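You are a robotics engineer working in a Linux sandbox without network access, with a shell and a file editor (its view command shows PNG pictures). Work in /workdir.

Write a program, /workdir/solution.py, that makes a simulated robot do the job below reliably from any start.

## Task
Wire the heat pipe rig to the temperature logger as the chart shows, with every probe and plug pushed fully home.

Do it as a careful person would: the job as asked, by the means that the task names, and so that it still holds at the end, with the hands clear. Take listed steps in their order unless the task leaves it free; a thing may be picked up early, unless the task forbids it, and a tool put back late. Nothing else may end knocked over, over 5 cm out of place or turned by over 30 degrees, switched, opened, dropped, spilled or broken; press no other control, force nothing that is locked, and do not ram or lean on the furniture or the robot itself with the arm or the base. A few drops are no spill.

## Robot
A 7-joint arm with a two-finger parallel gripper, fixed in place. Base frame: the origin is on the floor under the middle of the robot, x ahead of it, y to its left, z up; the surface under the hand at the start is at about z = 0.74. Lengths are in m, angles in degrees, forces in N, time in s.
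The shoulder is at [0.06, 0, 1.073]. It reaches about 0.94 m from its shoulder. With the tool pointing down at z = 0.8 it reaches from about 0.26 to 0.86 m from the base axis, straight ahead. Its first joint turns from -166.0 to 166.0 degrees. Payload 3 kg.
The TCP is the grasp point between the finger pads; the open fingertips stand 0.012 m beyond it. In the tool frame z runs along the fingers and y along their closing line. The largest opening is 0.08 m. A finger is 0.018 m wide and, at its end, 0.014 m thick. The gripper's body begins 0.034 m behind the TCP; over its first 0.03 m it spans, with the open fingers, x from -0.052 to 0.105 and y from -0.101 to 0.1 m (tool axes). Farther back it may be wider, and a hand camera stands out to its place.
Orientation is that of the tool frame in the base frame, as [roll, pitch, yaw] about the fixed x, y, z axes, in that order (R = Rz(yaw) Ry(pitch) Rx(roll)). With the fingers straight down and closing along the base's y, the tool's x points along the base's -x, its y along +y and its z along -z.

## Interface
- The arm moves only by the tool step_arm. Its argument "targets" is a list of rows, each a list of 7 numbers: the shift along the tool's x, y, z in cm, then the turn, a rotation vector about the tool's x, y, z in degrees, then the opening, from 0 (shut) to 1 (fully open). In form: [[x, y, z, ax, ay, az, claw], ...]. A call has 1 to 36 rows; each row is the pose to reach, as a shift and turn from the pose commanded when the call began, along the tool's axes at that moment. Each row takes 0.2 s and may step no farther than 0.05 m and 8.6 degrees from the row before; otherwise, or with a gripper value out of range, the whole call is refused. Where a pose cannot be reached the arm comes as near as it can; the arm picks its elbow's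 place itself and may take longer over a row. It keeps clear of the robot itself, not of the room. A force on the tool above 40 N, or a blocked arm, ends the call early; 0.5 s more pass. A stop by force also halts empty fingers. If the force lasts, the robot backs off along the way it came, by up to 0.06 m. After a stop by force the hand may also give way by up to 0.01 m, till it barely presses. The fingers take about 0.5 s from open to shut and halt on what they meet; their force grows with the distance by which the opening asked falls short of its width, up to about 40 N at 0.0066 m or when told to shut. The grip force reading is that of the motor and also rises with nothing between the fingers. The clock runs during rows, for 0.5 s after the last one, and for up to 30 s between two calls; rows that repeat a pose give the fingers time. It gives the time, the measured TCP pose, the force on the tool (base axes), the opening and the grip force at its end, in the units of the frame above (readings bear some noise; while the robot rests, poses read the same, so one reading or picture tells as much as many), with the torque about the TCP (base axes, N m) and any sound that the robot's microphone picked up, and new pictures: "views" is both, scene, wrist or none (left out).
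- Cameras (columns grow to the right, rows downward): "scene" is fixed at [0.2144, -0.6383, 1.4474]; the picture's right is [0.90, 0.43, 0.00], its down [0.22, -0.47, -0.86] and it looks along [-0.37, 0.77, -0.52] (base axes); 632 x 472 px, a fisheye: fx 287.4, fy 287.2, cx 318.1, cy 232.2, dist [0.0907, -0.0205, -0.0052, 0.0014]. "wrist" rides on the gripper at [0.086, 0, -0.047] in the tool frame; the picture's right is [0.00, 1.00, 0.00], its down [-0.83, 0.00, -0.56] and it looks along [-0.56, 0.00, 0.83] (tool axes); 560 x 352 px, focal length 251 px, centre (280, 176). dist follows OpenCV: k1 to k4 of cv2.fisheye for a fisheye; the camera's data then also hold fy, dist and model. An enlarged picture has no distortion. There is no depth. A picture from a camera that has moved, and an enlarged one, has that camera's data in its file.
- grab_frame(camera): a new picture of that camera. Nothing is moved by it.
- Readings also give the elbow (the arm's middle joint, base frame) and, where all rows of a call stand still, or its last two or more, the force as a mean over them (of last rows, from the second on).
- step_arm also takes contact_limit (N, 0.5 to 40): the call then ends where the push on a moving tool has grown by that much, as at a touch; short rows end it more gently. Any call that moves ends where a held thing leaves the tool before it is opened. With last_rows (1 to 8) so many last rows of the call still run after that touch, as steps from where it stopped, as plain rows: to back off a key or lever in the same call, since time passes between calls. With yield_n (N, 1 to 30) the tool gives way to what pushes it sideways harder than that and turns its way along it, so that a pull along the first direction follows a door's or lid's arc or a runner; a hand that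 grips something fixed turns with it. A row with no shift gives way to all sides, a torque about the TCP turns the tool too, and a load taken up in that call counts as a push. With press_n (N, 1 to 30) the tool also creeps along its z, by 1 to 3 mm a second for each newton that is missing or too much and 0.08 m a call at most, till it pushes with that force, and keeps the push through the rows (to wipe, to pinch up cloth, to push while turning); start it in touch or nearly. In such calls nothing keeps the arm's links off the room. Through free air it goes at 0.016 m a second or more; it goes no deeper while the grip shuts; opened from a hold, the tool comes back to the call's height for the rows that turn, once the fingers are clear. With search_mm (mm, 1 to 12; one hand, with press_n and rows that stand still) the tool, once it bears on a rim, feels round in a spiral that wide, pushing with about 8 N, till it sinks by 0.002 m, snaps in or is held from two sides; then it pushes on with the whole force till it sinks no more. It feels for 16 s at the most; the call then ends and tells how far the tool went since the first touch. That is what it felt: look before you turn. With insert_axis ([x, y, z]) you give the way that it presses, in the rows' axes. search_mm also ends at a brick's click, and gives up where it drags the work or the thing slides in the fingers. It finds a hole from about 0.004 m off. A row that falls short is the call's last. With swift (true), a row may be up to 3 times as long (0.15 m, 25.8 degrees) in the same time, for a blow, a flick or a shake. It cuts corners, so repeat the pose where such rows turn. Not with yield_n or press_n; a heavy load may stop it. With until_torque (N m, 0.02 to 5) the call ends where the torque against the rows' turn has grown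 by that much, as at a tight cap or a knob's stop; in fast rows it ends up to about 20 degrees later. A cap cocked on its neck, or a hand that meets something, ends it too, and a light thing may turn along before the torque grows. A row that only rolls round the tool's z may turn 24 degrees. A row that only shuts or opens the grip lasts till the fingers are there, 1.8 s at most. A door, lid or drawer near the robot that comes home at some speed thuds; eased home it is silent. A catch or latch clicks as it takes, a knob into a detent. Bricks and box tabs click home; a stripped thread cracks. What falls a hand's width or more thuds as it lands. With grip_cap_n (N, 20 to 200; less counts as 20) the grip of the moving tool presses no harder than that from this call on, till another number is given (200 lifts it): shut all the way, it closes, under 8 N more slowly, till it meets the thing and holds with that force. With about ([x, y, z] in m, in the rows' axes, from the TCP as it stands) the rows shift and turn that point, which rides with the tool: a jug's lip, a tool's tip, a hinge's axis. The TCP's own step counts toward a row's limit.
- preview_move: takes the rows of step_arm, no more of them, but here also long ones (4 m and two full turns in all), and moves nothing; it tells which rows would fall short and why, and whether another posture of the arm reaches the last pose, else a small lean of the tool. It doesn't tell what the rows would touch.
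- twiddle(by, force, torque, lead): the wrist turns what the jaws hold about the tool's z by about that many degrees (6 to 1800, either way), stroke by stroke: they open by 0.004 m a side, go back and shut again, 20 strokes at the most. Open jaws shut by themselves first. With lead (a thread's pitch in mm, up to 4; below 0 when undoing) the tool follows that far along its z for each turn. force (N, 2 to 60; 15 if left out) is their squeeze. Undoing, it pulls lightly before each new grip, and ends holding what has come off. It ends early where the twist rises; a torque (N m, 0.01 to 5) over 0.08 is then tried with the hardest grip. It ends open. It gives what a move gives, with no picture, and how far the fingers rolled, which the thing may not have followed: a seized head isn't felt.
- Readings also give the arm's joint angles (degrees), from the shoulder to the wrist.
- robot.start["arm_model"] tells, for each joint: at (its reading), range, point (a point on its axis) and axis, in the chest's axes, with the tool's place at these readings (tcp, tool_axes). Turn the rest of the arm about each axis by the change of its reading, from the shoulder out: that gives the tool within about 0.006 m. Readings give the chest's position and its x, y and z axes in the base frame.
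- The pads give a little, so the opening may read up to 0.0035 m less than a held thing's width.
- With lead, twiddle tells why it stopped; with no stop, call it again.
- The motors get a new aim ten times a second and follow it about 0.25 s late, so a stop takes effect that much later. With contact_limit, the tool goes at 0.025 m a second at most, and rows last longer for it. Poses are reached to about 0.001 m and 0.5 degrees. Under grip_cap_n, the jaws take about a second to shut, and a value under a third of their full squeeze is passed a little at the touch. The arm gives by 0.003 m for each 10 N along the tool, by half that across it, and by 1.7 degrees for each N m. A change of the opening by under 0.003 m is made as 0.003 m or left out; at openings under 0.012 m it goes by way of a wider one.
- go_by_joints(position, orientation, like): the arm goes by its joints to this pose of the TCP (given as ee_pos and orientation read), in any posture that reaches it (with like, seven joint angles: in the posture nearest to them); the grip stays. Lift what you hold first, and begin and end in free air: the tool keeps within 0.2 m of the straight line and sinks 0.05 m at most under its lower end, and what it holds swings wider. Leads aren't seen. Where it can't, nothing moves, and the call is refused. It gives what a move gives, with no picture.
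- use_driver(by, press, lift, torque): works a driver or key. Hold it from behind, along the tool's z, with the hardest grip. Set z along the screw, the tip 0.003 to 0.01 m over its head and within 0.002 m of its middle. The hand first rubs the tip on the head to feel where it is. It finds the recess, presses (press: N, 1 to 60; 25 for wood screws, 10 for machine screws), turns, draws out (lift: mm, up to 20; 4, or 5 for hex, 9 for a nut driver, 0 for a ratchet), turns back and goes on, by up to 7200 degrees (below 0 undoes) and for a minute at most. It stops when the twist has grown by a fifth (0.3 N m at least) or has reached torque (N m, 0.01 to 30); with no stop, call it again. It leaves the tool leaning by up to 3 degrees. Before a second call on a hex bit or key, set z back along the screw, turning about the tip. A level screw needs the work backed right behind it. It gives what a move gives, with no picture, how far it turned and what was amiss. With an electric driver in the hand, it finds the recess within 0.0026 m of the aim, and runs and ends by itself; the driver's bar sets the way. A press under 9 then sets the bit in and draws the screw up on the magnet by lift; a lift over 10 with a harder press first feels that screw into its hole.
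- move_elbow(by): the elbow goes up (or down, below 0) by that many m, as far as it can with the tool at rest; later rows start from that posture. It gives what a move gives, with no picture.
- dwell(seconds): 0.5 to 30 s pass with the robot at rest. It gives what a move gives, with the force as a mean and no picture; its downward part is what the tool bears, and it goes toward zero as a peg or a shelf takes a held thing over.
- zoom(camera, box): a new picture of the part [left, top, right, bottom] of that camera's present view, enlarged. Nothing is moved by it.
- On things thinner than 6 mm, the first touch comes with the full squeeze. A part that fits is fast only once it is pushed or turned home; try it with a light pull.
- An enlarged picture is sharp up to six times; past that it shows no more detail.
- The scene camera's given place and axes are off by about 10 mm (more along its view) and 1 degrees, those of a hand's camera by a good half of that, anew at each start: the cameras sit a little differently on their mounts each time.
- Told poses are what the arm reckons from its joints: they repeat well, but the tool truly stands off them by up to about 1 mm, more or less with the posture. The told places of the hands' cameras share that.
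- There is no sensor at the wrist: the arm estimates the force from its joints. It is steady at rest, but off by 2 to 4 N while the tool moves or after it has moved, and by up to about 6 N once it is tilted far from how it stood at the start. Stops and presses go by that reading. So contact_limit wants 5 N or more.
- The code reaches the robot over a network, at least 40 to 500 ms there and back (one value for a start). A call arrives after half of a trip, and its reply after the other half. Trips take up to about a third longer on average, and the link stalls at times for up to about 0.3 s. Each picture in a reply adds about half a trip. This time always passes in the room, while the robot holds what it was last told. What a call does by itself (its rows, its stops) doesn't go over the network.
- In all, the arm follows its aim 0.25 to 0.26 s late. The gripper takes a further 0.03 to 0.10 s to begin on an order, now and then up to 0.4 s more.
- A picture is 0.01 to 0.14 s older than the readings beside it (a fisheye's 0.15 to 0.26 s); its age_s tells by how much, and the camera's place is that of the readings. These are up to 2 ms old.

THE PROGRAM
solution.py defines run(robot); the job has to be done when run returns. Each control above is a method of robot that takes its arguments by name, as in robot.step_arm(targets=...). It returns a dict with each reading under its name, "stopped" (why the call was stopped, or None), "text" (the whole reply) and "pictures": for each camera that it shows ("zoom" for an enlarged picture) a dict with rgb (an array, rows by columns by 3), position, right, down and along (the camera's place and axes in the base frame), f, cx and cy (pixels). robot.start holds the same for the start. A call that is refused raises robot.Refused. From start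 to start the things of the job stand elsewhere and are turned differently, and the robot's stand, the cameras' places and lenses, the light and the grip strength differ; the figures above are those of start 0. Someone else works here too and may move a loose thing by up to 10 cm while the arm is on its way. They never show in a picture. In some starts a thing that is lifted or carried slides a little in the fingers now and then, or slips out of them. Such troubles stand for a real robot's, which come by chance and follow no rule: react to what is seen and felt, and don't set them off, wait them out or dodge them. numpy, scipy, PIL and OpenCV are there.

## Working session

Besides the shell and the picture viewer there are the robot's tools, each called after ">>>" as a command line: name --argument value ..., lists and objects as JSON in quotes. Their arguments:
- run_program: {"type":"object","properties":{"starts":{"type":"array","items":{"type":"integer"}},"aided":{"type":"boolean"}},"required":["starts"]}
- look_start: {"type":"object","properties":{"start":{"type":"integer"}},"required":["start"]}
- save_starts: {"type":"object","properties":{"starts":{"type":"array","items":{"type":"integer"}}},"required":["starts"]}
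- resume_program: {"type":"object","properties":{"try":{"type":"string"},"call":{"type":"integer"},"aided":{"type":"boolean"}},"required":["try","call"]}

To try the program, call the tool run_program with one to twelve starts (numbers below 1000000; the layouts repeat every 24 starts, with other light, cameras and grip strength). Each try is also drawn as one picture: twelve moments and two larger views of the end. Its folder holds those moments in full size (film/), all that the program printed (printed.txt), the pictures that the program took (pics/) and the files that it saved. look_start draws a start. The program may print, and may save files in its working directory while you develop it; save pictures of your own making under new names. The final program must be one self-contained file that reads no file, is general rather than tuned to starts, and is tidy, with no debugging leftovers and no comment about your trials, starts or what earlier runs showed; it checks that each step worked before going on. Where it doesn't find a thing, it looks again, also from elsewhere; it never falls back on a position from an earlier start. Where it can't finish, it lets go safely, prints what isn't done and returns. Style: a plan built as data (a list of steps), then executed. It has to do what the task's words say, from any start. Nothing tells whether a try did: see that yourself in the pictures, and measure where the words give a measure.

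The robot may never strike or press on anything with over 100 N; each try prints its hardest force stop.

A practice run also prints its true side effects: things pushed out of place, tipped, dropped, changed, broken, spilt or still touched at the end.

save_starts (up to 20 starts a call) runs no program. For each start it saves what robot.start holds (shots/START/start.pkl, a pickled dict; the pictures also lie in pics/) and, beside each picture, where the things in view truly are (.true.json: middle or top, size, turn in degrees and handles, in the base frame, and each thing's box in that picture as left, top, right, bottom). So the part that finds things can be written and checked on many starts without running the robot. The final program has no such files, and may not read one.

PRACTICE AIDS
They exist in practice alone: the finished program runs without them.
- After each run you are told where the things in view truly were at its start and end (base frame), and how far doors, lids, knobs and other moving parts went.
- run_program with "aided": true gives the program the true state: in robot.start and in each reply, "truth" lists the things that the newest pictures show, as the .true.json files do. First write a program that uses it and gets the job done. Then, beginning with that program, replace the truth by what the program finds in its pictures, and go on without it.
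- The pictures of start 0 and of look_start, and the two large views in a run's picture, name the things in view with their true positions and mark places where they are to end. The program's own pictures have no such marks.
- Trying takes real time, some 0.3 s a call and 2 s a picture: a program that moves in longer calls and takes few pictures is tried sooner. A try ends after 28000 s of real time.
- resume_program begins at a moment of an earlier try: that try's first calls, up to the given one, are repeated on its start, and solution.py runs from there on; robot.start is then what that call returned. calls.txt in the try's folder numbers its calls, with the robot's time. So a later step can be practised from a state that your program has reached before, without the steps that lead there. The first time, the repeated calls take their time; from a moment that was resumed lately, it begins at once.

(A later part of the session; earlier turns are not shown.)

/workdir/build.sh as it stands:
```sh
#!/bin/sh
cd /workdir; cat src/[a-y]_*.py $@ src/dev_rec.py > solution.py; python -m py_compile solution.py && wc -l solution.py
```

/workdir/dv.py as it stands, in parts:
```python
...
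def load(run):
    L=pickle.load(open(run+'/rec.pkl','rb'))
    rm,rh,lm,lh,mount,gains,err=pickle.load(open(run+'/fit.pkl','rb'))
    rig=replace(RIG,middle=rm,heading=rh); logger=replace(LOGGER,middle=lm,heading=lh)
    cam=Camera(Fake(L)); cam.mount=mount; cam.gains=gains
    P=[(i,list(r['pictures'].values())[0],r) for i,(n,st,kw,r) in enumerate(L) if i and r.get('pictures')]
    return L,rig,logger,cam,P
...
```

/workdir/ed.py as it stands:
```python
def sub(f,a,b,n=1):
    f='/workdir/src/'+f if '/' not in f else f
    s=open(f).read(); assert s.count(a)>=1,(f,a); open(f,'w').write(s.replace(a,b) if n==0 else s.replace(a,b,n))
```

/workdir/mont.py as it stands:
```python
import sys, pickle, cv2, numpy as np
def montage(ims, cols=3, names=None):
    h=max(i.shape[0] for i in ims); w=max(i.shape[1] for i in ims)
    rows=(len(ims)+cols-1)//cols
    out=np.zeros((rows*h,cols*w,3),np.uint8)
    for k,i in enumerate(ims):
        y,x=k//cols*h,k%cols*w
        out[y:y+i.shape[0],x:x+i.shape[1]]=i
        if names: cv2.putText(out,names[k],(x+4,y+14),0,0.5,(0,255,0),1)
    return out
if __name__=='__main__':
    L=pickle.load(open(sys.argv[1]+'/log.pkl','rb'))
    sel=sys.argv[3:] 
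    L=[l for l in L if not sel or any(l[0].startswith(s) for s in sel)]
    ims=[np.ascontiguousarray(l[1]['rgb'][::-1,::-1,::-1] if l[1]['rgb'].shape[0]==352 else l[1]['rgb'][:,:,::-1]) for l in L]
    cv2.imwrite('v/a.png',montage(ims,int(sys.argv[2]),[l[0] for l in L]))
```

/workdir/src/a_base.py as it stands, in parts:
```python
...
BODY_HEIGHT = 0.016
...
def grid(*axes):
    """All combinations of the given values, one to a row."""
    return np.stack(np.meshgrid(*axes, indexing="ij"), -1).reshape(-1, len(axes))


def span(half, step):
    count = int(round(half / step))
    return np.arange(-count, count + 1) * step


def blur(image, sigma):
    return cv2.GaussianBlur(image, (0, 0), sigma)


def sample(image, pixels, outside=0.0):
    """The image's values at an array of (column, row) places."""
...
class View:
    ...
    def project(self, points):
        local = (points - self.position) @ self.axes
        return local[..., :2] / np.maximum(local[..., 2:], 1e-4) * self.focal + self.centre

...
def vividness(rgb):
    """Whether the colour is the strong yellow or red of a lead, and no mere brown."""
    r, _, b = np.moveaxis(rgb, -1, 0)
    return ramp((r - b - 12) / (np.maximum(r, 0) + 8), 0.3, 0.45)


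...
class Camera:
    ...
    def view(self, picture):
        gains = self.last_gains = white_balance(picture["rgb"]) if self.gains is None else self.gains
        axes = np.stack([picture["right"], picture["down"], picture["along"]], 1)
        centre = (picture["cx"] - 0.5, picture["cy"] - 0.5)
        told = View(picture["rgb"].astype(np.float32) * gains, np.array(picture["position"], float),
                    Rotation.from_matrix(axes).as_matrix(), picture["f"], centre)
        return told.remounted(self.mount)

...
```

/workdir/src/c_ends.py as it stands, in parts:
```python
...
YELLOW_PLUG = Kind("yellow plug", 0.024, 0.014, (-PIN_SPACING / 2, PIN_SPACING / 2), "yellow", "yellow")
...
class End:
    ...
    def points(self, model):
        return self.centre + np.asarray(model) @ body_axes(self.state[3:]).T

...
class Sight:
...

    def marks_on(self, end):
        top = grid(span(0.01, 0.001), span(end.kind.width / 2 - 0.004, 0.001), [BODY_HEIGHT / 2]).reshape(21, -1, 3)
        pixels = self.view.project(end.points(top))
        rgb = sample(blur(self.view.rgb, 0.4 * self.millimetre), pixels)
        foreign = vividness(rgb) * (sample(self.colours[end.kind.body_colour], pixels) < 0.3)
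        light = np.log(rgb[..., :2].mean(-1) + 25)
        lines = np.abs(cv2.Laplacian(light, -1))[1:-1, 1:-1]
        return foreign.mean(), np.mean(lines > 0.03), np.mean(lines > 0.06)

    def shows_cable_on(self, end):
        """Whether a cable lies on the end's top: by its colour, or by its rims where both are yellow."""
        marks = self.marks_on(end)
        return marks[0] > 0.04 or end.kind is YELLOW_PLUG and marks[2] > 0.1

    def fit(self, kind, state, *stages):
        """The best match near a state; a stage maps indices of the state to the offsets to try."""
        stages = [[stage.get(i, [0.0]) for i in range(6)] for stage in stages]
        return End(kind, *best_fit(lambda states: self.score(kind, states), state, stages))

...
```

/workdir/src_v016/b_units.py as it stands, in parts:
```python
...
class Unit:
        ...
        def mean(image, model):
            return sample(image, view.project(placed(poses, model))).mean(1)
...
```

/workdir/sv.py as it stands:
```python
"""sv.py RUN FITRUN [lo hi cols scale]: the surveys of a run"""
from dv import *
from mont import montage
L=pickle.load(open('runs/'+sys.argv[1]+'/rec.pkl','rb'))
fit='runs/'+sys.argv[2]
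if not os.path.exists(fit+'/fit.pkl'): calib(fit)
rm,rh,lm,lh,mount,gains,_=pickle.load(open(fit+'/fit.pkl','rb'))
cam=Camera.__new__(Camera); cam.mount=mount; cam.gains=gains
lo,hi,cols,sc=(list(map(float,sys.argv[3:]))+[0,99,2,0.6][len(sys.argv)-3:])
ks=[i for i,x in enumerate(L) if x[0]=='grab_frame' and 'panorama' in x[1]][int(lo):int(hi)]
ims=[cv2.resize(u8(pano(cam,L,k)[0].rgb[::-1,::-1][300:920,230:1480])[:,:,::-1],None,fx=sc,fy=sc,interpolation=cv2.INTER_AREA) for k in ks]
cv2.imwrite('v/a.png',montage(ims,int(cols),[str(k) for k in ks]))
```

View /workdir/v/a.png

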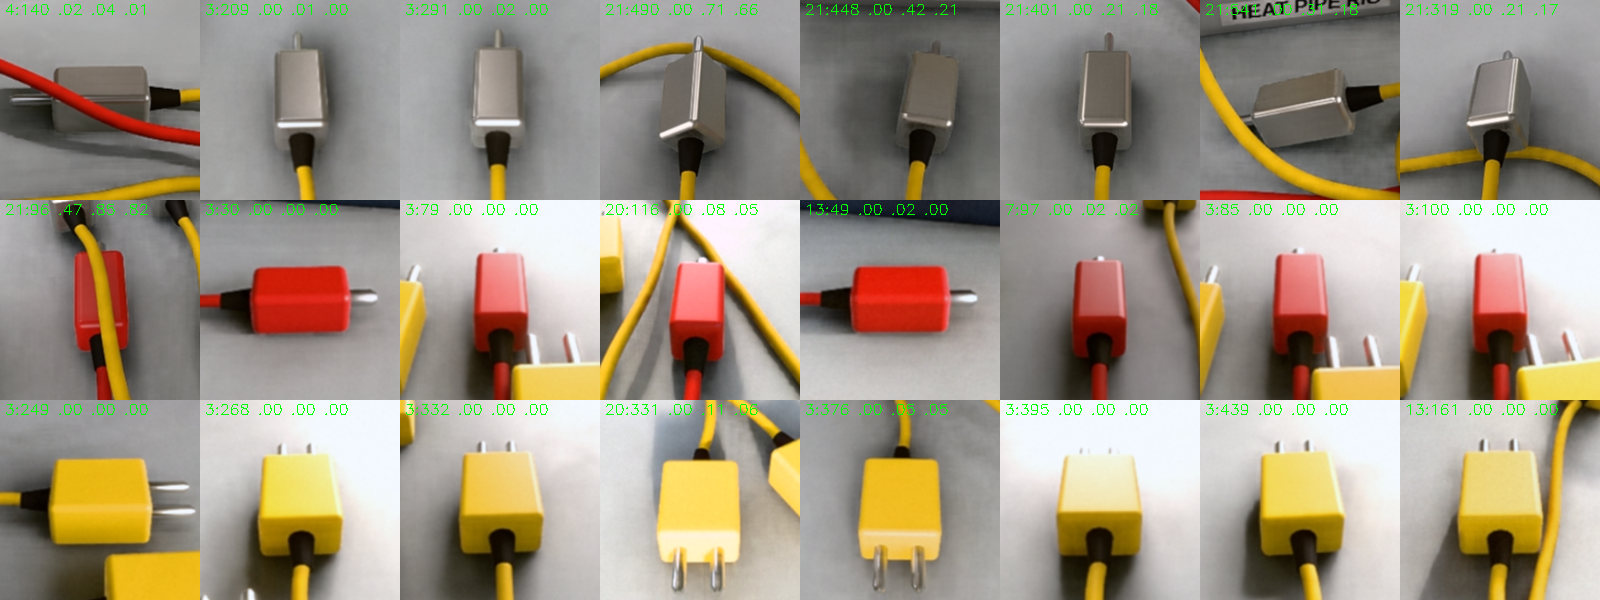

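```bash
cd /workdir && python - <<'EOF'
from ed import sub
sub('c_ends.py','''    def marks_on(self, end):
        top = grid(span(0.01, 0.001), span(end.kind.width / 2 - 0.004, 0.001), [BODY_HEIGHT / 2]).reshape(21, -1, 3)
        pixels = self.view.project(end.points(top))
        rgb = sample(blur(self.view.rgb, 0.4 * self.millimetre), pixels)
        foreign = vividness(rgb) * (sample(self.colours[end.kind.body_colour], pixels) < 0.3)
        light = np.log(rgb[..., :2].mean(-1) + 25)
        lines = np.abs(cv2.Laplacian(light, -1))[1:-1, 1:-1]
        return foreign.mean(), np.mean(lines > 0.03), np.mean(lines > 0.06)

    def shows_cable_on(self, end):
        """Whether a cable lies on the end's top: by its colour, or by its rims where both are yellow."""
        marks = self.marks_on(end)
        return marks[0] > 0.04 or end.kind is YELLOW_PLUG and marks[2] > 0.1
''','''    def shows_cable_on(self, end):
        """Whether a cable lies on the end's top: by its colour, or by its rims where both are yellow."""
        top = grid(span(0.01, 0.001), span(end.kind.width / 2 - 0.004, 0.001), [BODY_HEIGHT / 2]).reshape(21, -1, 3)
        pixels = self.view.project(end.points(top))
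        rgb = sample(blur(self.view.rgb, 0.4 * self.millimetre), pixels)
        foreign = vividness(rgb) * (sample(self.colours[end.kind.body_colour], pixels) < 0.3)
        rims = np.abs(cv2.Laplacian(np.log(rgb[..., :2].mean(-1) + 25), -1))[1:-1, 1:-1] > 0.06
        return foreign.mean() > 0.04 or end.kind is YELLOW_PLUG and rims.mean() > 0.1
''')
EOF
./build.sh
```

```text
1675 solution.py
```

>>> run_program --starts '[25,29,30,34,36,39]'

```text
start 25: the program ran to its end; ended at 651 s after 402 calls; force stops 0; side effects: none; picture: runs/019_start25/film.png
truly, at the start (base frame, m): heater lead middle [0.57, 0.28, 0.743]; red plug middle [0.396, 0.473, 0.748], turned 42.0 degrees; red plug middle [0.743, 0.087, 0.748], turned -138.0 degrees; thermocouple lead middle [0.661, 0.107, 0.743]; steel probe middle [0.467, 0.284, 0.748], turned 48.0 degrees; yellow plug middle [0.854, -0.069, 0.748], turned -132.0 degrees; thermocouple lead middle [0.571, 0.148, 0.743]; steel probe middle [0.402, 0.349, 0.748], turned 40.0 degrees; yellow plug middle [0.739, -0.052, 0.748], turned -140.0 degrees; thermocouple lead middle [0.564, 0.076, 0.743]; steel probe middle [0.397, 0.278, 0.748], turned 40.0 degrees; yellow plug middle [0.739, -0.119, 0.748], turned -137.0 degrees; thermocouple lead middle [0.474, 0.136, 0.743]; steel probe middle [0.311, 0.341, 0.748], turned 39.0 degrees; yellow plug middle [0.637, -0.069, 0.748], turned -141.0 degrees
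truly, at the end (base frame, m): heater lead middle [0.546, 0.237, 0.757]; red plug middle [0.491, 0.428, 0.782], turned -45.0 degrees; red plug middle [0.742, 0.177, 0.782], turned -45.0 degrees; thermocouple lead middle [0.617, 0.194, 0.756]; steel probe middle [0.532, 0.39, 0.782], turned -45.0 degrees; yellow plug middle [0.815, 0.107, 0.782], turned -45.0 degrees; thermocouple lead middle [0.593, 0.167, 0.756]; steel probe middle [0.571, 0.351, 0.782], turned -45.0 degrees; yellow plug middle [0.779, 0.143, 0.782], turned -45.0 degrees; thermocouple lead middle [0.685, 0.111, 0.764]; steel probe middle [0.61, 0.312, 0.782], turned -44.0 degrees; yellow plug middle [0.885, 0.036, 0.782], turned -45.0 degrees; thermocouple lead middle [0.664, 0.086, 0.758]; steel probe middle [0.648, 0.274, 0.782], turned -45.0 degrees; yellow plug middle [0.85, 0.072, 0.782], turned -45.0 degrees
The chart reads: HEATER to SUPPLY, A to CH 2, B to CH 1, C to CH 4, D to CH 3
moved red plug -90 0 -0.06 0.0 [0.136 0.077] [0.136 0.16 ]
moved red plug 90 0 -0.06 0.0 [-0.369  0.05 ] [-0.459  0.161]
HEATER miss [-0.2  0.1 -1.7] 5.0 True -> -0.4 25 True 
SUPPLY miss [ 2.8  0.6 -2.6] 23.0 False -> -0.1 29 False -> 1.2 21 False -> -4.8 18 False 
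Trying again: the red plug did not go home in SUPPLY.
drag red plug [0.077 0.026] [0.041 0.083] [-0.063  0.144] 0 0.0031
SUPPLY miss [ 1.4 -0.1 -1.2] 23.0 False -> -0.4 18 True 
   costs [[90, 6, 55, 29], [90, 90, 72, 7], [27, 90, 3, 90], [3, 90, 90, 90]] [106. 106. 111. 111.]
A miss [ 1.2  0.9 -1.6] 5.0 True -> -1.0 22 True 
   costs [[90, 7, 22, 90], [90, 14, 6, 64], [27, 90, 90, 3], [3, 90, 90, 90]] [ 49.  49. 161. 161.]
CH 2 miss [-0.4  0.7 -0.7] 23.0 True -> -0.1 25 True 
   costs [[90, 67, 7], [26, 3, 90], [3, 90, 90]] [197. 161. 161.]
moved steel probe 90 0 -0.06 0.0 [-0.288  0.133] [-0.288  0.161]
   costs [[90, 5, 72], [26, 90, 3], [3, 90, 90]] [203. 160. 160.]
B miss [ 1.3  0.6 -0.1] 5.0 True -> -1.1 24 True 
   costs [[90, 6, 90], [27, 90, 2], [3, 90, 90]] [196. 162. 162.]
CH 1 miss [ 0.1  0.8 -1. ] 23.0 True -> 0.1 22 True 
   costs [[28, 3], [4, 90]] [161. 161.]
C miss [ 0.8  0.4 -0.6] 5.0 True -> -0.7 24 True 
   costs [[55, 4], [4, 90]] [187. 187.]
CH 4 miss [ 6.5  0.7 -0.1] 23.0 False -> 2.3 28 True 
   costs [[3]] [999.]
D miss [ 8.3 -0.4  1.1] 5.0 False -> -2.4 20 False -> 1.8 29 False -> 1.7 39 False 
Trying again: the steel probe did not go home in D.
   costs [[11]] [999.]
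D miss [-0.1  0.8 -0.1] 5.0 True -> -0.3 25 True 
   costs [[8]] [999.]
CH 3 miss [-0.5  0.8 -0.3] 23.0 True -> 0.0 24 True 
HEATER:-0.1/0.77 A:0.2/0.64 B:0.5/0.62 C:0.5/0.64 D:-1.0/0.60 SUPPLY:-0.7/0.78 CH 2:-0.1/0.81 CH 1:-0.4/0.81 CH 4:-0.7/0.80 CH 3:-1.0/0.81 
All five leads are wired, with every end home.

start 29: the program ran to its end; ended at 595 s after 337 calls; force stops 0; side effects: none; picture: runs/019_start29/film.png
truly, at the start (base frame, m): heater lead middle [0.671, 0.339, 0.743]; red plug middle [0.491, 0.526, 0.748], turned 44.0 degrees; red plug middle [0.851, 0.152, 0.748], turned -136.0 degrees; thermocouple lead middle [0.571, 0.342, 0.743]; steel probe middle [0.391, 0.532, 0.748], turned 44.0 degrees; yellow plug middle [0.752, 0.152, 0.748], turned -136.0 degrees; thermocouple lead middle [0.51, 0.302, 0.744]; steel probe middle [0.315, 0.464, 0.748], turned 66.0 degrees; yellow plug middle [0.639, 0.081, 0.748], turned -156.0 degrees; thermocouple lead middle [0.557, 0.245, 0.743]; steel probe middle [0.348, 0.403, 0.748], turned 51.0 degrees; yellow plug middle [0.756, 0.075, 0.748], turned -130.0 degrees; thermocouple lead middle [0.492, 0.207, 0.743]; steel probe middle [0.307, 0.394, 0.748], turned 45.0 degrees; yellow plug middle [0.678, 0.023, 0.748], turned -130.0 degrees
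truly, at the end (base frame, m): heater lead middle [0.548, 0.374, 0.755]; red plug middle [0.491, 0.569, 0.782], turned -45.0 degrees; red plug middle [0.742, 0.318, 0.782], turned -45.0 degrees; thermocouple lead middle [0.613, 0.334, 0.762]; steel probe middle [0.532, 0.532, 0.782], turned -45.0 degrees; yellow plug middle [0.815, 0.249, 0.782], turned -45.0 degrees; thermocouple lead middle [0.68, 0.262, 0.764]; steel probe middle [0.61, 0.454, 0.782], turned -45.0 degrees; yellow plug middle [0.885, 0.178, 0.782], turned -45.0 degrees; thermocouple lead middle [0.618, 0.295, 0.758]; steel probe middle [0.571, 0.493, 0.782], turned -45.0 degrees; yellow plug middle [0.779, 0.284, 0.782], turned -45.0 degrees; thermocouple lead middle [0.664, 0.228, 0.759]; steel probe middle [0.648, 0.415, 0.782], turned -45.0 degrees; yellow plug middle [0.85, 0.213, 0.782], turned -45.0 degrees
The chart reads: HEATER to SUPPLY, A to CH 2, B to CH 1, C to CH 4, D to CH 3
moved red plug -90 0 -0.06 0.0 [0.267 0.055] [0.372 0.168]
moved red plug 90 0 -0.06 0.0 [-0.126  0.062] [-0.156  0.184]
HEATER miss [-0.1  0.2 -0.2] 5.0 True -> -0.0 28 True 
moved red plug -90 0 -0.06 0.0 [0.162 0.128] [0.117 0.16 ]
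SUPPLY miss [-0.5  0.1 -0.1] 23.0 True -> -0.1 25 True 
   costs [[52, 3, 90, 90], [29, 9, 5, 90], [90, 90, 90, 8], [6, 36, 33, 90]] [ 79.  50. 166.  50.]
A miss [ 0.1 -0.1 -0.4] 5.0 True -> -0.0 28 True 
   costs [[28, 90, 90, 12], [52, 3, 90, 90], [29, 9, 5, 90], [7, 37, 33, 90]] [149. 129.  99.  99.]
moved yellow plug -90 0 -0.06 0.0 [0.16  0.101] [0.145 0.16 ]
   costs [[30, 12, 90, 49], [29, 90, 10, 5], [54, 90, 3, 90], [7, 26, 36, 33]] [ 61. 100. 130.  61.]
CH 2 miss [ 4.8  0.1 -0.6] 23.0 False -> 0.3 26 True 
   costs [[52, 3, 90], [29, 10, 6], [7, 36, 32]] [129.  99.  99.]
B miss [ 1.6 -0.1 -0.3] 5.0 True -> 1.3 34 True 
   costs [[19, 9, 5], [54, 3, 90], [5, 35, 32]] [ 66. 116.  66.]
CH 1 miss [ 4.3  0.1 -0.9] 23.0 False -> 0.2 28 True 
   costs [[54, 3], [5, 34]] [130. 130.]
C miss [1.3 0.1 0.7] 5.0 True -> 0.9 33 True 
   costs [[15, 39], [54, 2]] [126. 126.]
CH 4 miss [ 4.3  0.2 -1. ] 23.0 False -> 0.2 34 True 
   costs [[3]] [999.]
D miss [ 0.5  0.3 -0.8] 5.0 True -> 0.0 34 True 
   costs [[7]] [999.]
CH 3 miss [ 0.8  0.3 -1.2] 23.0 True -> 0.2 28 True 
HEATER:-0.4/0.74 A:-0.1/0.58 B:0.2/0.59 C:0.2/0.55 D:0.2/0.55 SUPPLY:-0.7/0.75 CH 2:-0.4/0.78 CH 1:-0.4/0.77 CH 4:-0.4/0.78 CH 3:-0.7/0.80 
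All five leads are wired, with every end home.

start 30: the program ran to its end; ended at 591 s after 352 calls; force stops 0; side effects: none; picture: runs/019_start30/film.png
truly, at the start (base frame, m): heater lead middle [0.716, -0.228, 0.743]; red plug middle [0.691, 0.03, 0.748], turned 5.0 degrees; red plug middle [0.74, -0.487, 0.748], turned -175.0 degrees; thermocouple lead middle [0.644, -0.136, 0.743]; steel probe middle [0.643, 0.126, 0.748], turned 0.0 degrees; yellow plug middle [0.646, -0.398, 0.748], turned -180.0 degrees; thermocouple lead middle [0.583, -0.181, 0.743]; steel probe middle [0.58, 0.081, 0.748], turned 1.0 degrees; yellow plug middle [0.586, -0.443, 0.748], turned -179.0 degrees; thermocouple lead middle [0.544, -0.255, 0.743]; steel probe middle [0.532, 0.006, 0.748], turned 3.0 degrees; yellow plug middle [0.556, -0.517, 0.748], turned -177.0 degrees; thermocouple lead middle [0.496, -0.114, 0.743]; steel probe middle [0.494, 0.148, 0.748], turned 1.0 degrees; yellow plug middle [0.499, -0.376, 0.748], turned -179.0 degrees
truly, at the end (base frame, m): heater lead middle [0.651, -0.071, 0.756]; red plug middle [0.75, 0.105, 0.782], turned -90.0 degrees; red plug middle [0.75, -0.25, 0.782], turned -90.0 degrees; thermocouple lead middle [0.668, -0.15, 0.763]; steel probe middle [0.752, 0.05, 0.782], turned -90.0 degrees; yellow plug middle [0.752, -0.35, 0.782], turned -90.0 degrees; thermocouple lead middle [0.636, -0.154, 0.757]; steel probe middle [0.752, -0.005, 0.782], turned -90.0 degrees; yellow plug middle [0.752, -0.3, 0.782], turned -90.0 degrees; thermocouple lead middle [0.662, -0.255, 0.765]; steel probe middle [0.752, -0.06, 0.782], turned -89.0 degrees; yellow plug middle [0.752, -0.45, 0.782], turned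 -90.0 degrees; thermocouple lead middle [0.631, -0.259, 0.759]; steel probe middle [0.752, -0.115, 0.782], turned -90.0 degrees; yellow plug middle [0.752, -0.4, 0.782], turned -90.0 degrees
The chart reads: HEATER to SUPPLY, A to CH 2, B to CH 1, C to CH 4, D to CH 3
moved red plug 90 0 -0.06 0.0 [-0.208  0.074] [-0.193  0.161]
moved red plug -90 -5 -0.06 0.0 [0.29  0.028] [0.44 0.16]
moved red plug 0 0 0.05 0.0 [-0.078  0.145] [-0.153  0.161]
HEATER miss [ 0.7 -0.4  0.2] 5.0 True -> 0.5 29 True 
SUPPLY miss [-2.7 -0.5  0.1] 23.0 True -> -0.0 24 True 
   costs [[90, 6, 90, 90], [90, 37, 90, 3], [90, 90, 7, 90], [3, 90, 90, 90]] [118. 118. 167. 170.]
moved steel probe 90 0 -0.06 0.0 [-0.301  0.122] [-0.331  0.161]
   costs [[90, 41, 8, 90], [90, 6, 49, 90], [90, 36, 90, 3], [3, 90, 90, 90]] [100. 100. 167. 193.]
A miss [ 1.4 -0.1  0.6] 5.0 True -> -0.7 23 True 
   costs [[90, 90, 90, 12], [90, 7, 38, 54], [3, 90, 90, 90], [90, 37, 3, 90]] [150. 115. 191. 115.]
CH 2 miss [ 0.6 -0.3 -0.1] 23.0 False -> -1.3 17 True 
   costs [[4, 90, 90], [90, 8, 90], [88, 39, 6]] [218. 165. 165.]
B miss [ 0.9 -0.1 -0.7] 5.0 True -> 0.0 27 True 
   costs [[90, 6, 90], [4, 90, 90], [64, 56, 5]] [185. 195. 185.]
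CH 1 miss [ 0.8 -0.2 -0. ] 23.0 False -> -1.3 18 True 
   costs [[64, 3], [3, 90]] [198. 198.]
C miss [ 1.6 -0.1 -0.3] 5.0 True -> -0.1 28 True 
   costs [[90, 5], [4, 90]] [196. 196.]
CH 4 miss [-0.6 -0.4  0.1] 23.0 True -> -0.1 26 True 
   costs [[4]] [999.]
D miss [ 1.3 -0.5 -1.4] 5.0 True -> 0.2 26 True 
   costs [[7]] [999.]
CH 3 miss [-2.  -0.2 -0.3] 23.0 True -> -0.2 27 True 
HEATER:-0.1/0.76 A:0.5/0.63 B:0.5/0.71 C:-1.0/0.62 D:-1.0/0.59 SUPPLY:-0.4/0.79 CH 2:-0.1/0.82 CH 1:-0.4/0.82 CH 4:-0.4/0.80 CH 3:-0.1/0.81 
All five leads are wired, with every end home.

start 34: the program ran to its end; ended at 539 s after 336 calls; force stops 0; side effects: none; picture: runs/019_start34/film.png
truly, at the start (base frame, m): heater lead middle [0.545, 0.418, 0.743]; red plug middle [0.726, 0.232, 0.748], turned -136.0 degrees; thermocouple lead middle [0.479, 0.302, 0.743]; steel probe middle [0.267, 0.45, 0.748], turned 50.0 degrees; yellow plug middle [0.694, 0.156, 0.748], turned -130.0 degrees; thermocouple lead middle [0.43, 0.224, 0.743]; steel probe middle [0.24, 0.405, 0.748], turned 47.0 degrees; yellow plug middle [0.624, 0.047, 0.748], turned -132.0 degrees; thermocouple lead middle [0.546, 0.21, 0.744]; steel probe middle [0.395, 0.419, 0.748], turned 43.0 degrees; yellow plug middle [0.724, 0.03, 0.748], turned -136.0 degrees; thermocouple lead middle [0.477, 0.159, 0.743]; steel probe middle [0.284, 0.336, 0.748], turned 48.0 degrees; yellow plug middle [0.672, -0.017, 0.748], turned -132.0 degrees
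truly, at the end (base frame, m): heater lead middle [0.508, 0.337, 0.757]; red plug middle [0.456, 0.534, 0.782], turned -45.0 degrees; red plug middle [0.706, 0.282, 0.782], turned -46.0 degrees; thermocouple lead middle [0.557, 0.274, 0.756]; steel probe middle [0.535, 0.457, 0.782], turned -45.0 degrees; yellow plug middle [0.744, 0.249, 0.782], turned -45.0 degrees; thermocouple lead middle [0.649, 0.219, 0.764]; steel probe middle [0.574, 0.418, 0.782], turned -45.0 degrees; yellow plug middle [0.85, 0.143, 0.782], turned -44.0 degrees; thermocouple lead middle [0.585, 0.306, 0.757]; steel probe middle [0.496, 0.496, 0.782], turned -45.0 degrees; yellow plug middle [0.779, 0.213, 0.782], turned -45.0 degrees; thermocouple lead middle [0.629, 0.192, 0.758]; steel probe middle [0.613, 0.38, 0.782], turned -45.0 degrees; yellow plug middle [0.815, 0.178, 0.782], turned -45.0 degrees
The chart reads: HEATER to SUPPLY, A to CH 2, B to CH 1, C to CH 4, D to CH 3
moved red plug -90 0 -0.06 0.0 [0.121 0.036] [0.121 0.16 ]
moved red plug 90 5 -0.06 0.0 [-0.379  0.029] [-0.424  0.162]
HEATER miss [-0.1 -0.7  0.3] 5.0 True -> -0.3 27 True 
SUPPLY miss [-0.3 -1.2 -1.7] 23.0 False -> -2.1 16 True 
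   costs [[90, 90, 90, 8], [4, 32, 90, 90], [36, 3, 90, 90], [90, 90, 6, 33]] [109.  61.  61. 109.]
covered drag steel probe [-0.241  0.129] [-0.174  0.143] [-0.036  0.224] 0 0.0029
   costs [[3, 90, 30, 90], [90, 6, 90, 90], [36, 90, 3, 90], [90, 37, 90, 15]] [110. 131. 110. 131.]
A miss [ 4.  -0.7 -0.8] 5.0 False -> -0.6 23 True 
   costs [[90, 90, 8, 23], [90, 90, 33, 7], [5, 32, 90, 90], [36, 3, 90, 90]] [ 65.  65. 111. 111.]
CH 2 miss [ 3.2 -0.5  0.4] 23.0 False -> -0.5 24 True 
   costs [[90, 90, 7], [3, 30, 90], [37, 4, 90]] [220. 110. 110.]
B miss [ 1.7 -0.7 -1. ] 5.0 True -> 0.4 28 True 
   costs [[90, 7, 90], [3, 90, 31], [37, 90, 3]] [194. 111. 111.]
moved yellow plug -90 0 -0.06 0.0 [0.151 0.11 ] [0.181 0.16 ]
   costs [[90, 6, 90], [4, 90, 31], [36, 90, 3]] [220. 110. 110.]
CH 1 miss [ 3.3 -0.4 -0.9] 23.0 False -> -1.0 21 True 
   costs [[4, 31], [37, 3]] [111. 111.]
C miss [ 3.3 -0.7 -1.1] 5.0 False -> 1.4 25 True 
   costs [[6, 12], [27, 2]] [56. 56.]
CH 4 miss [ 4.2 -1.5 -0.2] 23.0 False -> 0.2 25 True 
   costs [[3]] [999.]
D miss [ 3.3 -0.4 -0.6] 5.0 True -> 0.6 26 True 
   costs [[6]] [999.]
CH 3 miss [-2.5 -0.4 -0.7] 23.0 True -> 0.0 23 True 
HEATER:-1.0/0.77 A:-0.4/0.56 B:-0.1/0.60 C:0.8/0.56 D:-1.0/0.57 SUPPLY:-0.1/0.78 CH 2:-0.1/0.81 CH 1:-0.7/0.81 CH 4:-0.7/0.80 CH 3:-0.4/0.81 
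All five leads are wired, with every end home.

start 36: the program ran to its end; ended at 763 s after 745 calls; force stops 0; side effects: none; picture: runs/019_start36/film.png
truly, at the start (base frame, m): heater lead middle [0.62, -0.204, 0.744]; red plug middle [0.597, 0.054, 0.748], turned 1.0 degrees; red plug middle [0.633, -0.462, 0.748], turned -177.0 degrees; thermocouple lead middle [0.59, -0.16, 0.743]; steel probe middle [0.647, 0.096, 0.748], turned -8.0 degrees; yellow plug middle [0.533, -0.415, 0.748], turned 169.0 degrees; thermocouple lead middle [0.583, -0.355, 0.744]; steel probe middle [0.557, -0.097, 0.748], turned -1.0 degrees; yellow plug middle [0.596, -0.615, 0.748], turned -177.0 degrees; thermocouple lead middle [0.5, -0.265, 0.743]; steel probe middle [0.532, -0.005, 0.748], turned -7.0 degrees; yellow plug middle [0.467, -0.525, 0.748], turned 173.0 degrees; thermocouple lead middle [0.393, -0.295, 0.743]; steel probe middle [0.4, -0.033, 0.748], turned -2.0 degrees; yellow plug middle [0.385, -0.557, 0.748], turned 178.0 degrees
truly, at the end (base frame, m): heater lead middle [0.551, -0.171, 0.757]; red plug middle [0.65, 0.005, 0.782], turned -90.0 degrees; red plug middle [0.65, -0.35, 0.782], turned -90.0 degrees; thermocouple lead middle [0.59, -0.16, 0.743]; steel probe middle [0.647, 0.096, 0.748], turned -8.0 degrees; yellow plug middle [0.533, -0.415, 0.748], turned 169.0 degrees; thermocouple lead middle [0.572, -0.25, 0.758]; steel probe middle [0.652, -0.05, 0.782], turned -90.0 degrees; yellow plug middle [0.652, -0.45, 0.782], turned -90.0 degrees; thermocouple lead middle [0.535, -0.256, 0.757]; steel probe middle [0.652, -0.105, 0.782], turned -90.0 degrees; yellow plug middle [0.652, -0.4, 0.782], turned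 -90.0 degrees; thermocouple lead middle [0.561, -0.356, 0.765]; steel probe middle [0.652, -0.16, 0.782], turned -90.0 degrees; yellow plug middle [0.652, -0.55, 0.782], turned -90.0 degrees
g again: the steel probe lies out of the hand's reach.
   costs [[7]] [999.]
Trying again: the steel probe lies out of the hand's reach.
   costs [[7]] [999.]
Trying again: the steel probe lies out of the hand's reach.
   costs [[6]] [999.]
Trying again: the steel probe lies out of the hand's reach.
   costs [[7]] [999.]
Trying again: the steel probe lies out of the hand's reach.
   costs [[5]] [999.]
Trying again: the steel probe lies out of the hand's reach.
   costs [[6]] [999.]
Trying again: the steel probe lies out of the hand's reach.
   costs [[6]] [999.]
Trying again: the steel probe lies out of the hand's reach.
   costs [[7]] [999.]
Trying again: the steel probe lies out of the hand's reach.
   costs [[6]] [999.]
Trying again: the steel probe lies out of the hand's reach.
Could not wire D: D is not wired to CH 3.
HEATER:-0.4/0.75 A:-1.0/0.55 B:-0.4/0.55 C:-0.1/0.50 SUPPLY:-0.7/0.73 CH 2:-1.0/0.80 CH 1:-0.7/0.83 CH 4:-1.0/0.80 
   costs [[5]] [999.]
Trying again: the steel probe lies out of the hand's reach.
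   costs [[8]] [999.]
Trying again: the steel probe lies out of the hand's reach.
   costs [[8]] [999.]
Trying again: the steel probe lies out of the hand's reach.
   costs [[6]] [999.]
Trying again: the steel probe lies out of the hand's reach.
   costs [[8]] [999.]
Trying again: the steel probe lies out of the hand's reach.
   costs [[8]] [999.]
Trying again: the steel probe lies out of the hand's reach.
   costs [[8]] [999.]
Trying again: the steel probe lies out of the hand's reach.
   costs [[7]] [999.]
Trying again: the steel probe lies out of the hand's reach.
   costs [[6]] [999.]
Trying again: the steel probe lies out of the hand's reach.
   costs [[7]] [999.]
Trying again: the steel probe lies out of the hand's reach.
   costs [[7]] [999.]
Trying again: the steel probe lies out of the hand's reach.
   costs [[8]] [999.]
Trying again: the steel probe lies out of the hand's reach.
   costs [[8]] [999.]
Trying again: the steel probe lies out of the hand's reach.
   costs [[7]] [999.]
Trying again: the steel probe lies out of the hand's reach.
   costs [[8]] [999.]
Trying again: the steel probe lies out of the hand's reach.
   costs [[7]] [999.]
Trying again: the steel probe lies out of the hand's reach.
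   costs [[7]] [999.]
Trying again: the steel probe lies out of the hand's reach.
   costs [[8]] [999.]
Trying again: the steel probe lies out of the hand's reach.
Could not check the wiring: D is not wired to CH 3.
Not done: D to CH 3.

start 39: the program ran to its end; ended at 531 s after 337 calls; force stops 0; side effects: none; picture: runs/019_start39/film.png
truly, at the start (base frame, m): heater lead middle [0.543, 0.218, 0.743]; red plug middle [0.385, 0.425, 0.748], turned 36.0 degrees; red plug middle [0.695, 0.009, 0.748], turned -151.0 degrees; thermocouple lead middle [0.658, 0.226, 0.743]; steel probe middle [0.476, 0.414, 0.748], turned 44.0 degrees; yellow plug middle [0.841, 0.038, 0.748], turned -136.0 degrees; thermocouple lead middle [0.453, 0.282, 0.743]; yellow plug middle [0.624, 0.084, 0.748], turned -139.0 degrees; thermocouple lead middle [0.384, 0.192, 0.744]; steel probe middle [0.197, 0.375, 0.748], turned 47.0 degrees; yellow plug middle [0.592, 0.04, 0.748], turned -113.0 degrees; thermocouple lead middle [0.488, 0.129, 0.743]; steel probe middle [0.351, 0.35, 0.748], turned 19.0 degrees; yellow plug middle [0.665, -0.062, 0.748], turned -131.0 degrees
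truly, at the end (base frame, m): heater lead middle [0.475, 0.306, 0.755]; red plug middle [0.421, 0.498, 0.782], turned -45.0 degrees; red plug middle [0.672, 0.247, 0.782], turned -45.0 degrees; thermocouple lead middle [0.554, 0.234, 0.758]; steel probe middle [0.5, 0.422, 0.782], turned -45.0 degrees; yellow plug middle [0.709, 0.213, 0.782], turned -45.0 degrees; thermocouple lead middle [0.541, 0.26, 0.76]; steel probe middle [0.461, 0.461, 0.782], turned -44.0 degrees; yellow plug middle [0.744, 0.178, 0.782], turned -45.0 degrees; thermocouple lead middle [0.58, 0.181, 0.759]; steel probe middle [0.578, 0.344, 0.782], turned -45.0 degrees; yellow plug middle [0.779, 0.143, 0.782], turned -45.0 degrees; thermocouple lead middle [0.616, 0.185, 0.763]; steel probe middle [0.539, 0.383, 0.782], turned -44.0 degrees; yellow plug middle [0.815, 0.107, 0.782], turned -45.0 degrees
The chart reads: HEATER to SUPPLY, A to CH 2, B to CH 1, C to CH 4, D to CH 3
moved yellow plug -90 0 -0.06 0.0 [0.338 0.044] [0.368 0.16 ]
moved steel probe 90 0 -0.06 0.0 [-0.118  0.045] [-0.148  0.168]
moved red plug 90 0 -0.06 0.0 [-0.256  0.092] [-0.406  0.168]
HEATER miss [ 1.5 -0.4 -0.2] 5.0 True -> 1.1 28 True 
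SUPPLY miss [-2.6 -0.8  0.6] 23.0 True -> 0.0 25 True 
   costs [[90, 90, 6, 90], [3, 90, 90, 90], [90, 90, 28, 5], [28, 3, 90, 90]] [107. 112. 107. 112.]
A miss [ 0.8 -0.5 -0.2] 5.0 True -> -1.6 22 True 
   costs [[12, 90, 90, 90], [90, 29, 3, 90], [90, 4, 90, 90], [30, 90, 90, 6]] [126. 162. 162. 126.]
CH 2 miss [-1.2 -0.5  0. ] 23.0 True -> 0.0 25 True 
   costs [[29, 3, 90], [3, 90, 90], [90, 90, 4]] [163. 163. 198.]
B miss [ 0.7 -0.7  0.2] 5.0 True -> -0.6 27 True 
   costs [[90, 90, 5], [29, 3, 90], [3, 90, 90]] [197. 163. 163.]
CH 1 miss [ 2.1 -1.7 -0.7] 23.0 False -> -1.6 20 True 
   costs [[29, 3], [3, 90]] [162. 162.]
C miss [ 0.8 -0.4 -0.2] 5.0 True -> -1.3 24 True 
   costs [[31, 5], [3, 90]] [163. 163.]
CH 4 miss [-1.2 -0.9 -0.1] 23.0 True -> 0.1 23 True 
   costs [[4]] [999.]
D miss [ 2.3 -0.6 -0.3] 5.0 True -> 0.1 23 True 
   costs [[14]] [999.]
moved yellow plug -90 0 -0.06 0.0 [0.163 0.137] [0.163 0.16 ]
   costs [[14]] [999.]
CH 3 miss [-0.7 -0.8 -0.2] 23.0 True -> -0.1 24 True 
HEATER:-0.1/0.75 A:-0.1/0.61 B:0.2/0.65 C:0.2/0.61 D:0.2/0.59 SUPPLY:-1.0/0.78 CH 2:-0.4/0.82 CH 1:-0.7/0.82 CH 4:-0.4/0.81 CH 3:-0.4/0.82 
All five leads are wired, with every end home.
```

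```bash
cd /workdir && head -40 runs/019_start36/printed.txt | cut -c1-160; python sv.py 019_start36 019_start36 0 400 3 0.33 2>&1 | tail -3
```

```text
The chart reads: HEATER to SUPPLY, A to CH 2, B to CH 1, C to CH 4, D to CH 3
moved red plug 90 0 -0.06 0.0 [-0.333  0.066] [-0.333  0.193]
moved yellow plug -90 0 -0.06 0.0 [0.332 0.065] [0.347 0.16 ]
moved red plug -90 0 -0.06 0.0 [0.15  0.033] [0.195 0.224]
HEATER miss [ 0.4 -0.4 -0.5] 5.0 True -> 0.2 28 True 
SUPPLY miss [ 1.5 -1.6 -0.4] 23.0 False -> -0.8 22 True 
   costs [[90, 5, 90, 42], [4, 90, 90, 90], [90, 52, 7, 29], [90, 90, 90, 8]] [119. 168. 104. 104.]
Trying again: the steel probe lies out of the hand's reach.
   costs [[90, 4, 90, 42], [5, 90, 90, 90], [90, 54, 8, 30], [90, 90, 90, 7]] [170. 217. 155. 155.]
Trying again: the steel probe lies out of the hand's reach.
   costs [[90, 53, 7, 30], [90, 6, 90, 42], [3, 90, 90, 90], [90, 90, 90, 6]] [157. 171. 220. 157.]
Trying again: the steel probe lies out of the hand's reach.
   costs [[90, 5, 90, 43], [5, 90, 90, 90], [90, 53, 7, 29], [90, 90, 90, 7]] [171. 219. 156. 156.]
Trying again: the steel probe lies out of the hand's reach.
   costs [[90, 5, 90, 42], [90, 53, 7, 29], [3, 90, 90, 90], [90, 90, 90, 6]] [170. 156. 220. 156.]
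Trying again: the steel probe lies out of the hand's reach.
   costs [[90, 5, 90, 42], [5, 90, 90, 90], [90, 52, 6, 29], [90, 90, 90, 7]] [171. 219. 156. 156.]
A miss [ 0.7  0.4 -0.1] 5.0 True -> -0.8 28 True 
   costs [[7, 90, 35, 75], [34, 90, 46, 6], [90, 4, 90, 90], [90, 90, 7, 90]] [121. 121. 194. 137.]
CH 2 miss [ 2.6 -0.8 -0.9] 23.0 False -> -1.6 20 True 
   costs [[90, 5, 42], [90, 90, 7], [3, 90, 90]] [170. 170. 220.]
Trying again: the steel probe lies out of the hand's reach.
   costs [[90, 5, 44], [90, 90, 7], [4, 90, 90]] [172. 172. 219.]
Trying again: the steel probe lies out of the hand's reach.
   costs [[90, 5, 43], [4, 90, 90], [90, 90, 6]] [172. 220. 172.]
Trying again: the steel probe lies out of the hand's reach.
   costs [[90, 5, 43], [90, 90, 7], [4, 90, 90]] [170. 170. 219.]
Trying again: the steel probe lies out of the hand's reach.
   costs [[90, 5, 42], [3, 90, 90], [90, 90, 7]] [170. 219. 170.]
Trying again: the steel probe lies out of the hand's reach.
   costs [[90, 5, 42], [90, 90, 7], [4, 90, 90]] [170. 170. 219.]
moved steel probe 90 0 -0.06 0.0 [-0.271  0.131] [-0.286  0.161]
   costs [[3, 90, 90], [90, 5, 45], [90, 90, 8]] [197. 147. 147.]
Trying again: the steel probe lies out of the hand's reach.
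   costs [[90, 4, 90], [4, 90, 42], [90, 90, 6]] [219. 171. 171.]
Trying again: the steel probe lies out of the hand's reach.
   costs [[2, 90, 90], [90, 5, 44], [90, 90, 5]] [222. 174. 174.]
Trying again: the steel probe lies out of the hand's reach.
   costs [[3, 90, 90], [90, 5, 44], [90, 90, 5]] [222. 174. 174.]
Trying again: the steel probe lies out of the hand's reach.
```

View /workdir/runs/019_start36/film.png

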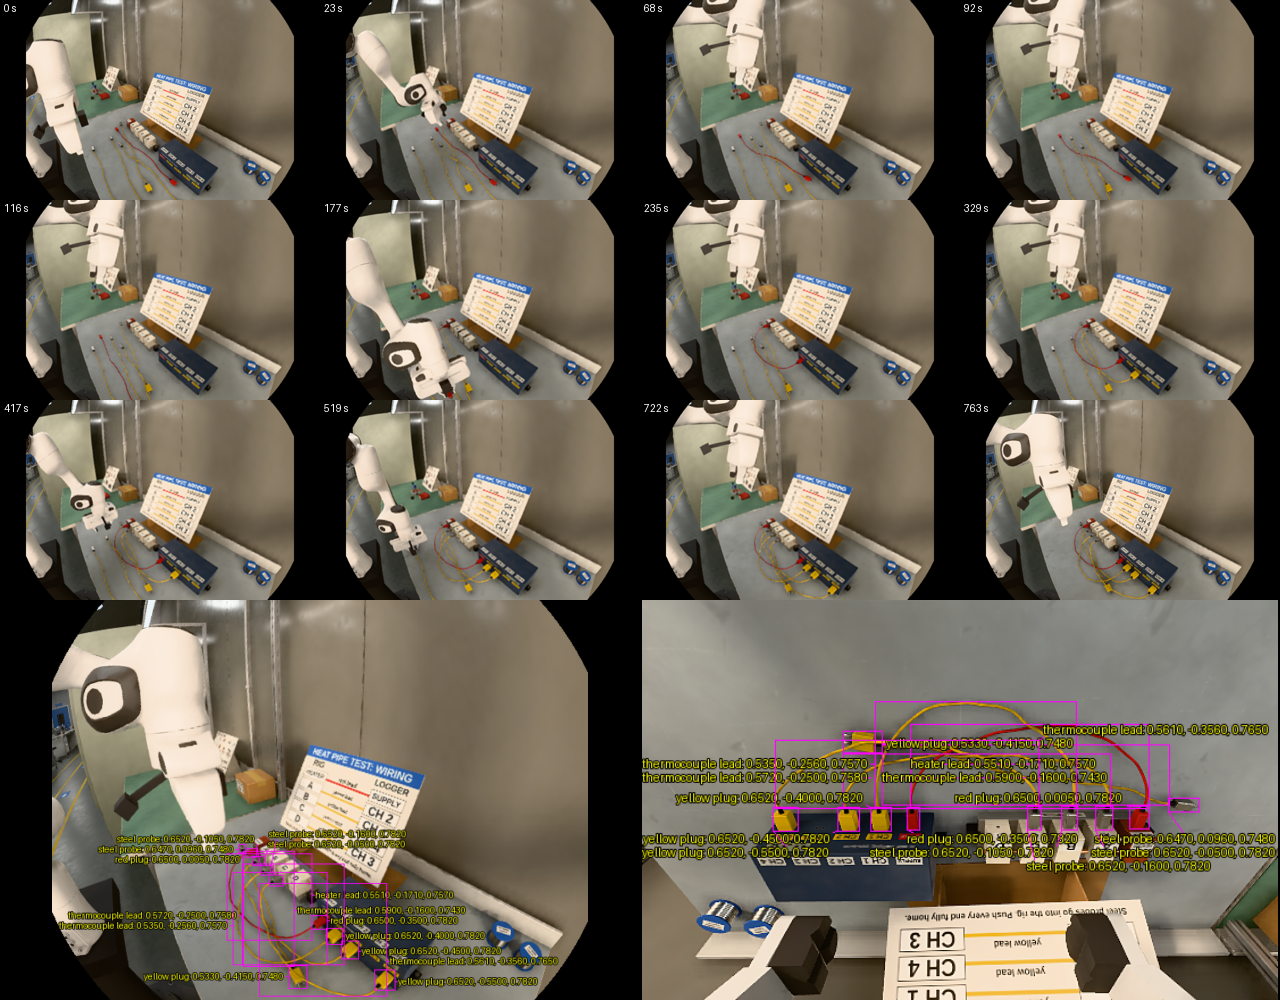

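```bash
cd /workdir && cat lg.py ins.py | head -60; python ins.py runs/019_start25 | cut -c1-220 | head -40
```

```text
"""lg.py RUN lo hi : one line per call"""
import sys,pickle,numpy as np
L=pickle.load(open(sys.argv[1]+'/rec.pkl','rb')); lo=int(sys.argv[2]); hi=int(sys.argv[3]) if len(sys.argv)>3 else len(L)
if lo<0: lo+=len(L)
skip=('run','send','go','move','call','look','zoom','look_at','travel','handle','connect')
for i in range(lo,min(hi,len(L))):
    n,st,kw,r=L[i]
    if n in('zoom','grab_frame') and 'panorama' in st and n=='zoom': continue
    s=f"{i} {n[:9]} {'>'.join(x for x in st if x not in skip)[-34:]}"
    if 'ee_pos' in r:
        s+=f" t{r['t']} {r['ee_pos']} {r['orientation']} F{r['contact_force']} w{r['grip_width']}"
        if '-j' in sys.argv: s+=f" J{r['joint angles']}"
        for k in r:
            if k.startswith(('out of','heard','the tool went','mean')): s+=f" | {k[:14]}: {r[k]}"
        if r['stopped']: s+=' | '+r['stopped'][:90]
    print(s)
"""per insertion: true plug pose relative to TCP (ahead, left, up mm; tilt)"""
from dv import *
def rel(r,Lr=None):
    p=np.array(r['ee_pos']); A=Rotation.from_euler('xyz',r['orientation'],degrees=True).as_matrix(); h=bearing(A[:,1])-90
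    T=[t for t in r.get('truth',[]) if t['name'] in KIND]
    if not T: return '-'
    t=min(T,key=lambda t:np.linalg.norm(np.array(t['centre'])-p)); d=(np.array(t['centre'])-p)@body_axes([h,0,0])*1000
    if t['name']!='red plug': d[0]-=2
    return f"({d[0]:4.1f},{d[1]:4.1f},{d[2]:5.1f}) p{t.get('tilt',0)-90:+d} y{wrap(t['yaw']+90-h):+.0f}"
for run in sys.argv[1:]:
    L=pickle.load(open(run+'/rec.pkl','rb')); print(run)
    for i,(n,st,kw,r) in enumerate(L):
        if 'press' in st:
            prev=[j for j in range(i) if 'ee_pos' in L[j][3]]
            g=[j for j in prev if 'grip' in L[j][1] and 'pick_up' in L[j][1]][-1]
            nx=[j for j in range(i+1,len(L)) if 'ee_pos' in L[j][3]][0]
            print(i,'grip',rel(L[g][3]),'front',rel(L[prev[-1]][3]),'in',rel(r),'tilt',r['orientation'][1],r.get('heard'),'dt',round(r['t']-L[prev[-1]][3]['t'],1),'J6',r['joint angles'][5],'F',np.round(np.linalg.norm(r['contact_force'])))
runs/019_start25
82 grip - front - in - tilt 2.6 snap dt 9.2 J6 27.3 F 3.0
105 grip - front - in - tilt 21.8 None dt 17.8 J6 12.9 F 11.0
155 grip - front - in - tilt 20.6 None dt 9.7 J6 16.6 F 0.0
176 grip - front - in - tilt 4.1 snap dt 4.7 J6 26.6 F 3.0
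200 grip - front - in - tilt 22.4 snap dt 3.9 J6 23.7 F 2.0
240 grip - front - in - tilt 4.1 snap dt 4.3 J6 27.6 F 2.0
264 grip - front - in - tilt 20.2 snap dt 5.0 J6 22.4 F 2.0
285 grip - front - in - tilt 2.3 snap dt 5.0 J6 31.4 F 3.0
309 grip - front - in - tilt 21.7 None dt 5.2 J6 39.8 F 2.0
330 grip - front - in - tilt 3.4 None dt 9.3 J6 30.7 F 2.0
364 grip - front - in - tilt 3.6 snap dt 4.6 J6 31.4 F 4.0
385 grip - front - in - tilt 22.2 snap dt 4.1 J6 32.6 F 3.0
```

```bash
cd /workdir && python - <<'EOF'
import pickle
L=pickle.load(open('runs/019_start25/rec.pkl','rb'))
print([i for i,x in enumerate(L) if 'push_from_behind' in x[1]])
EOF
```

```text
[108, 109, 110, 111, 112, 113, 114, 333, 334, 335, 336, 337, 338, 339]
```

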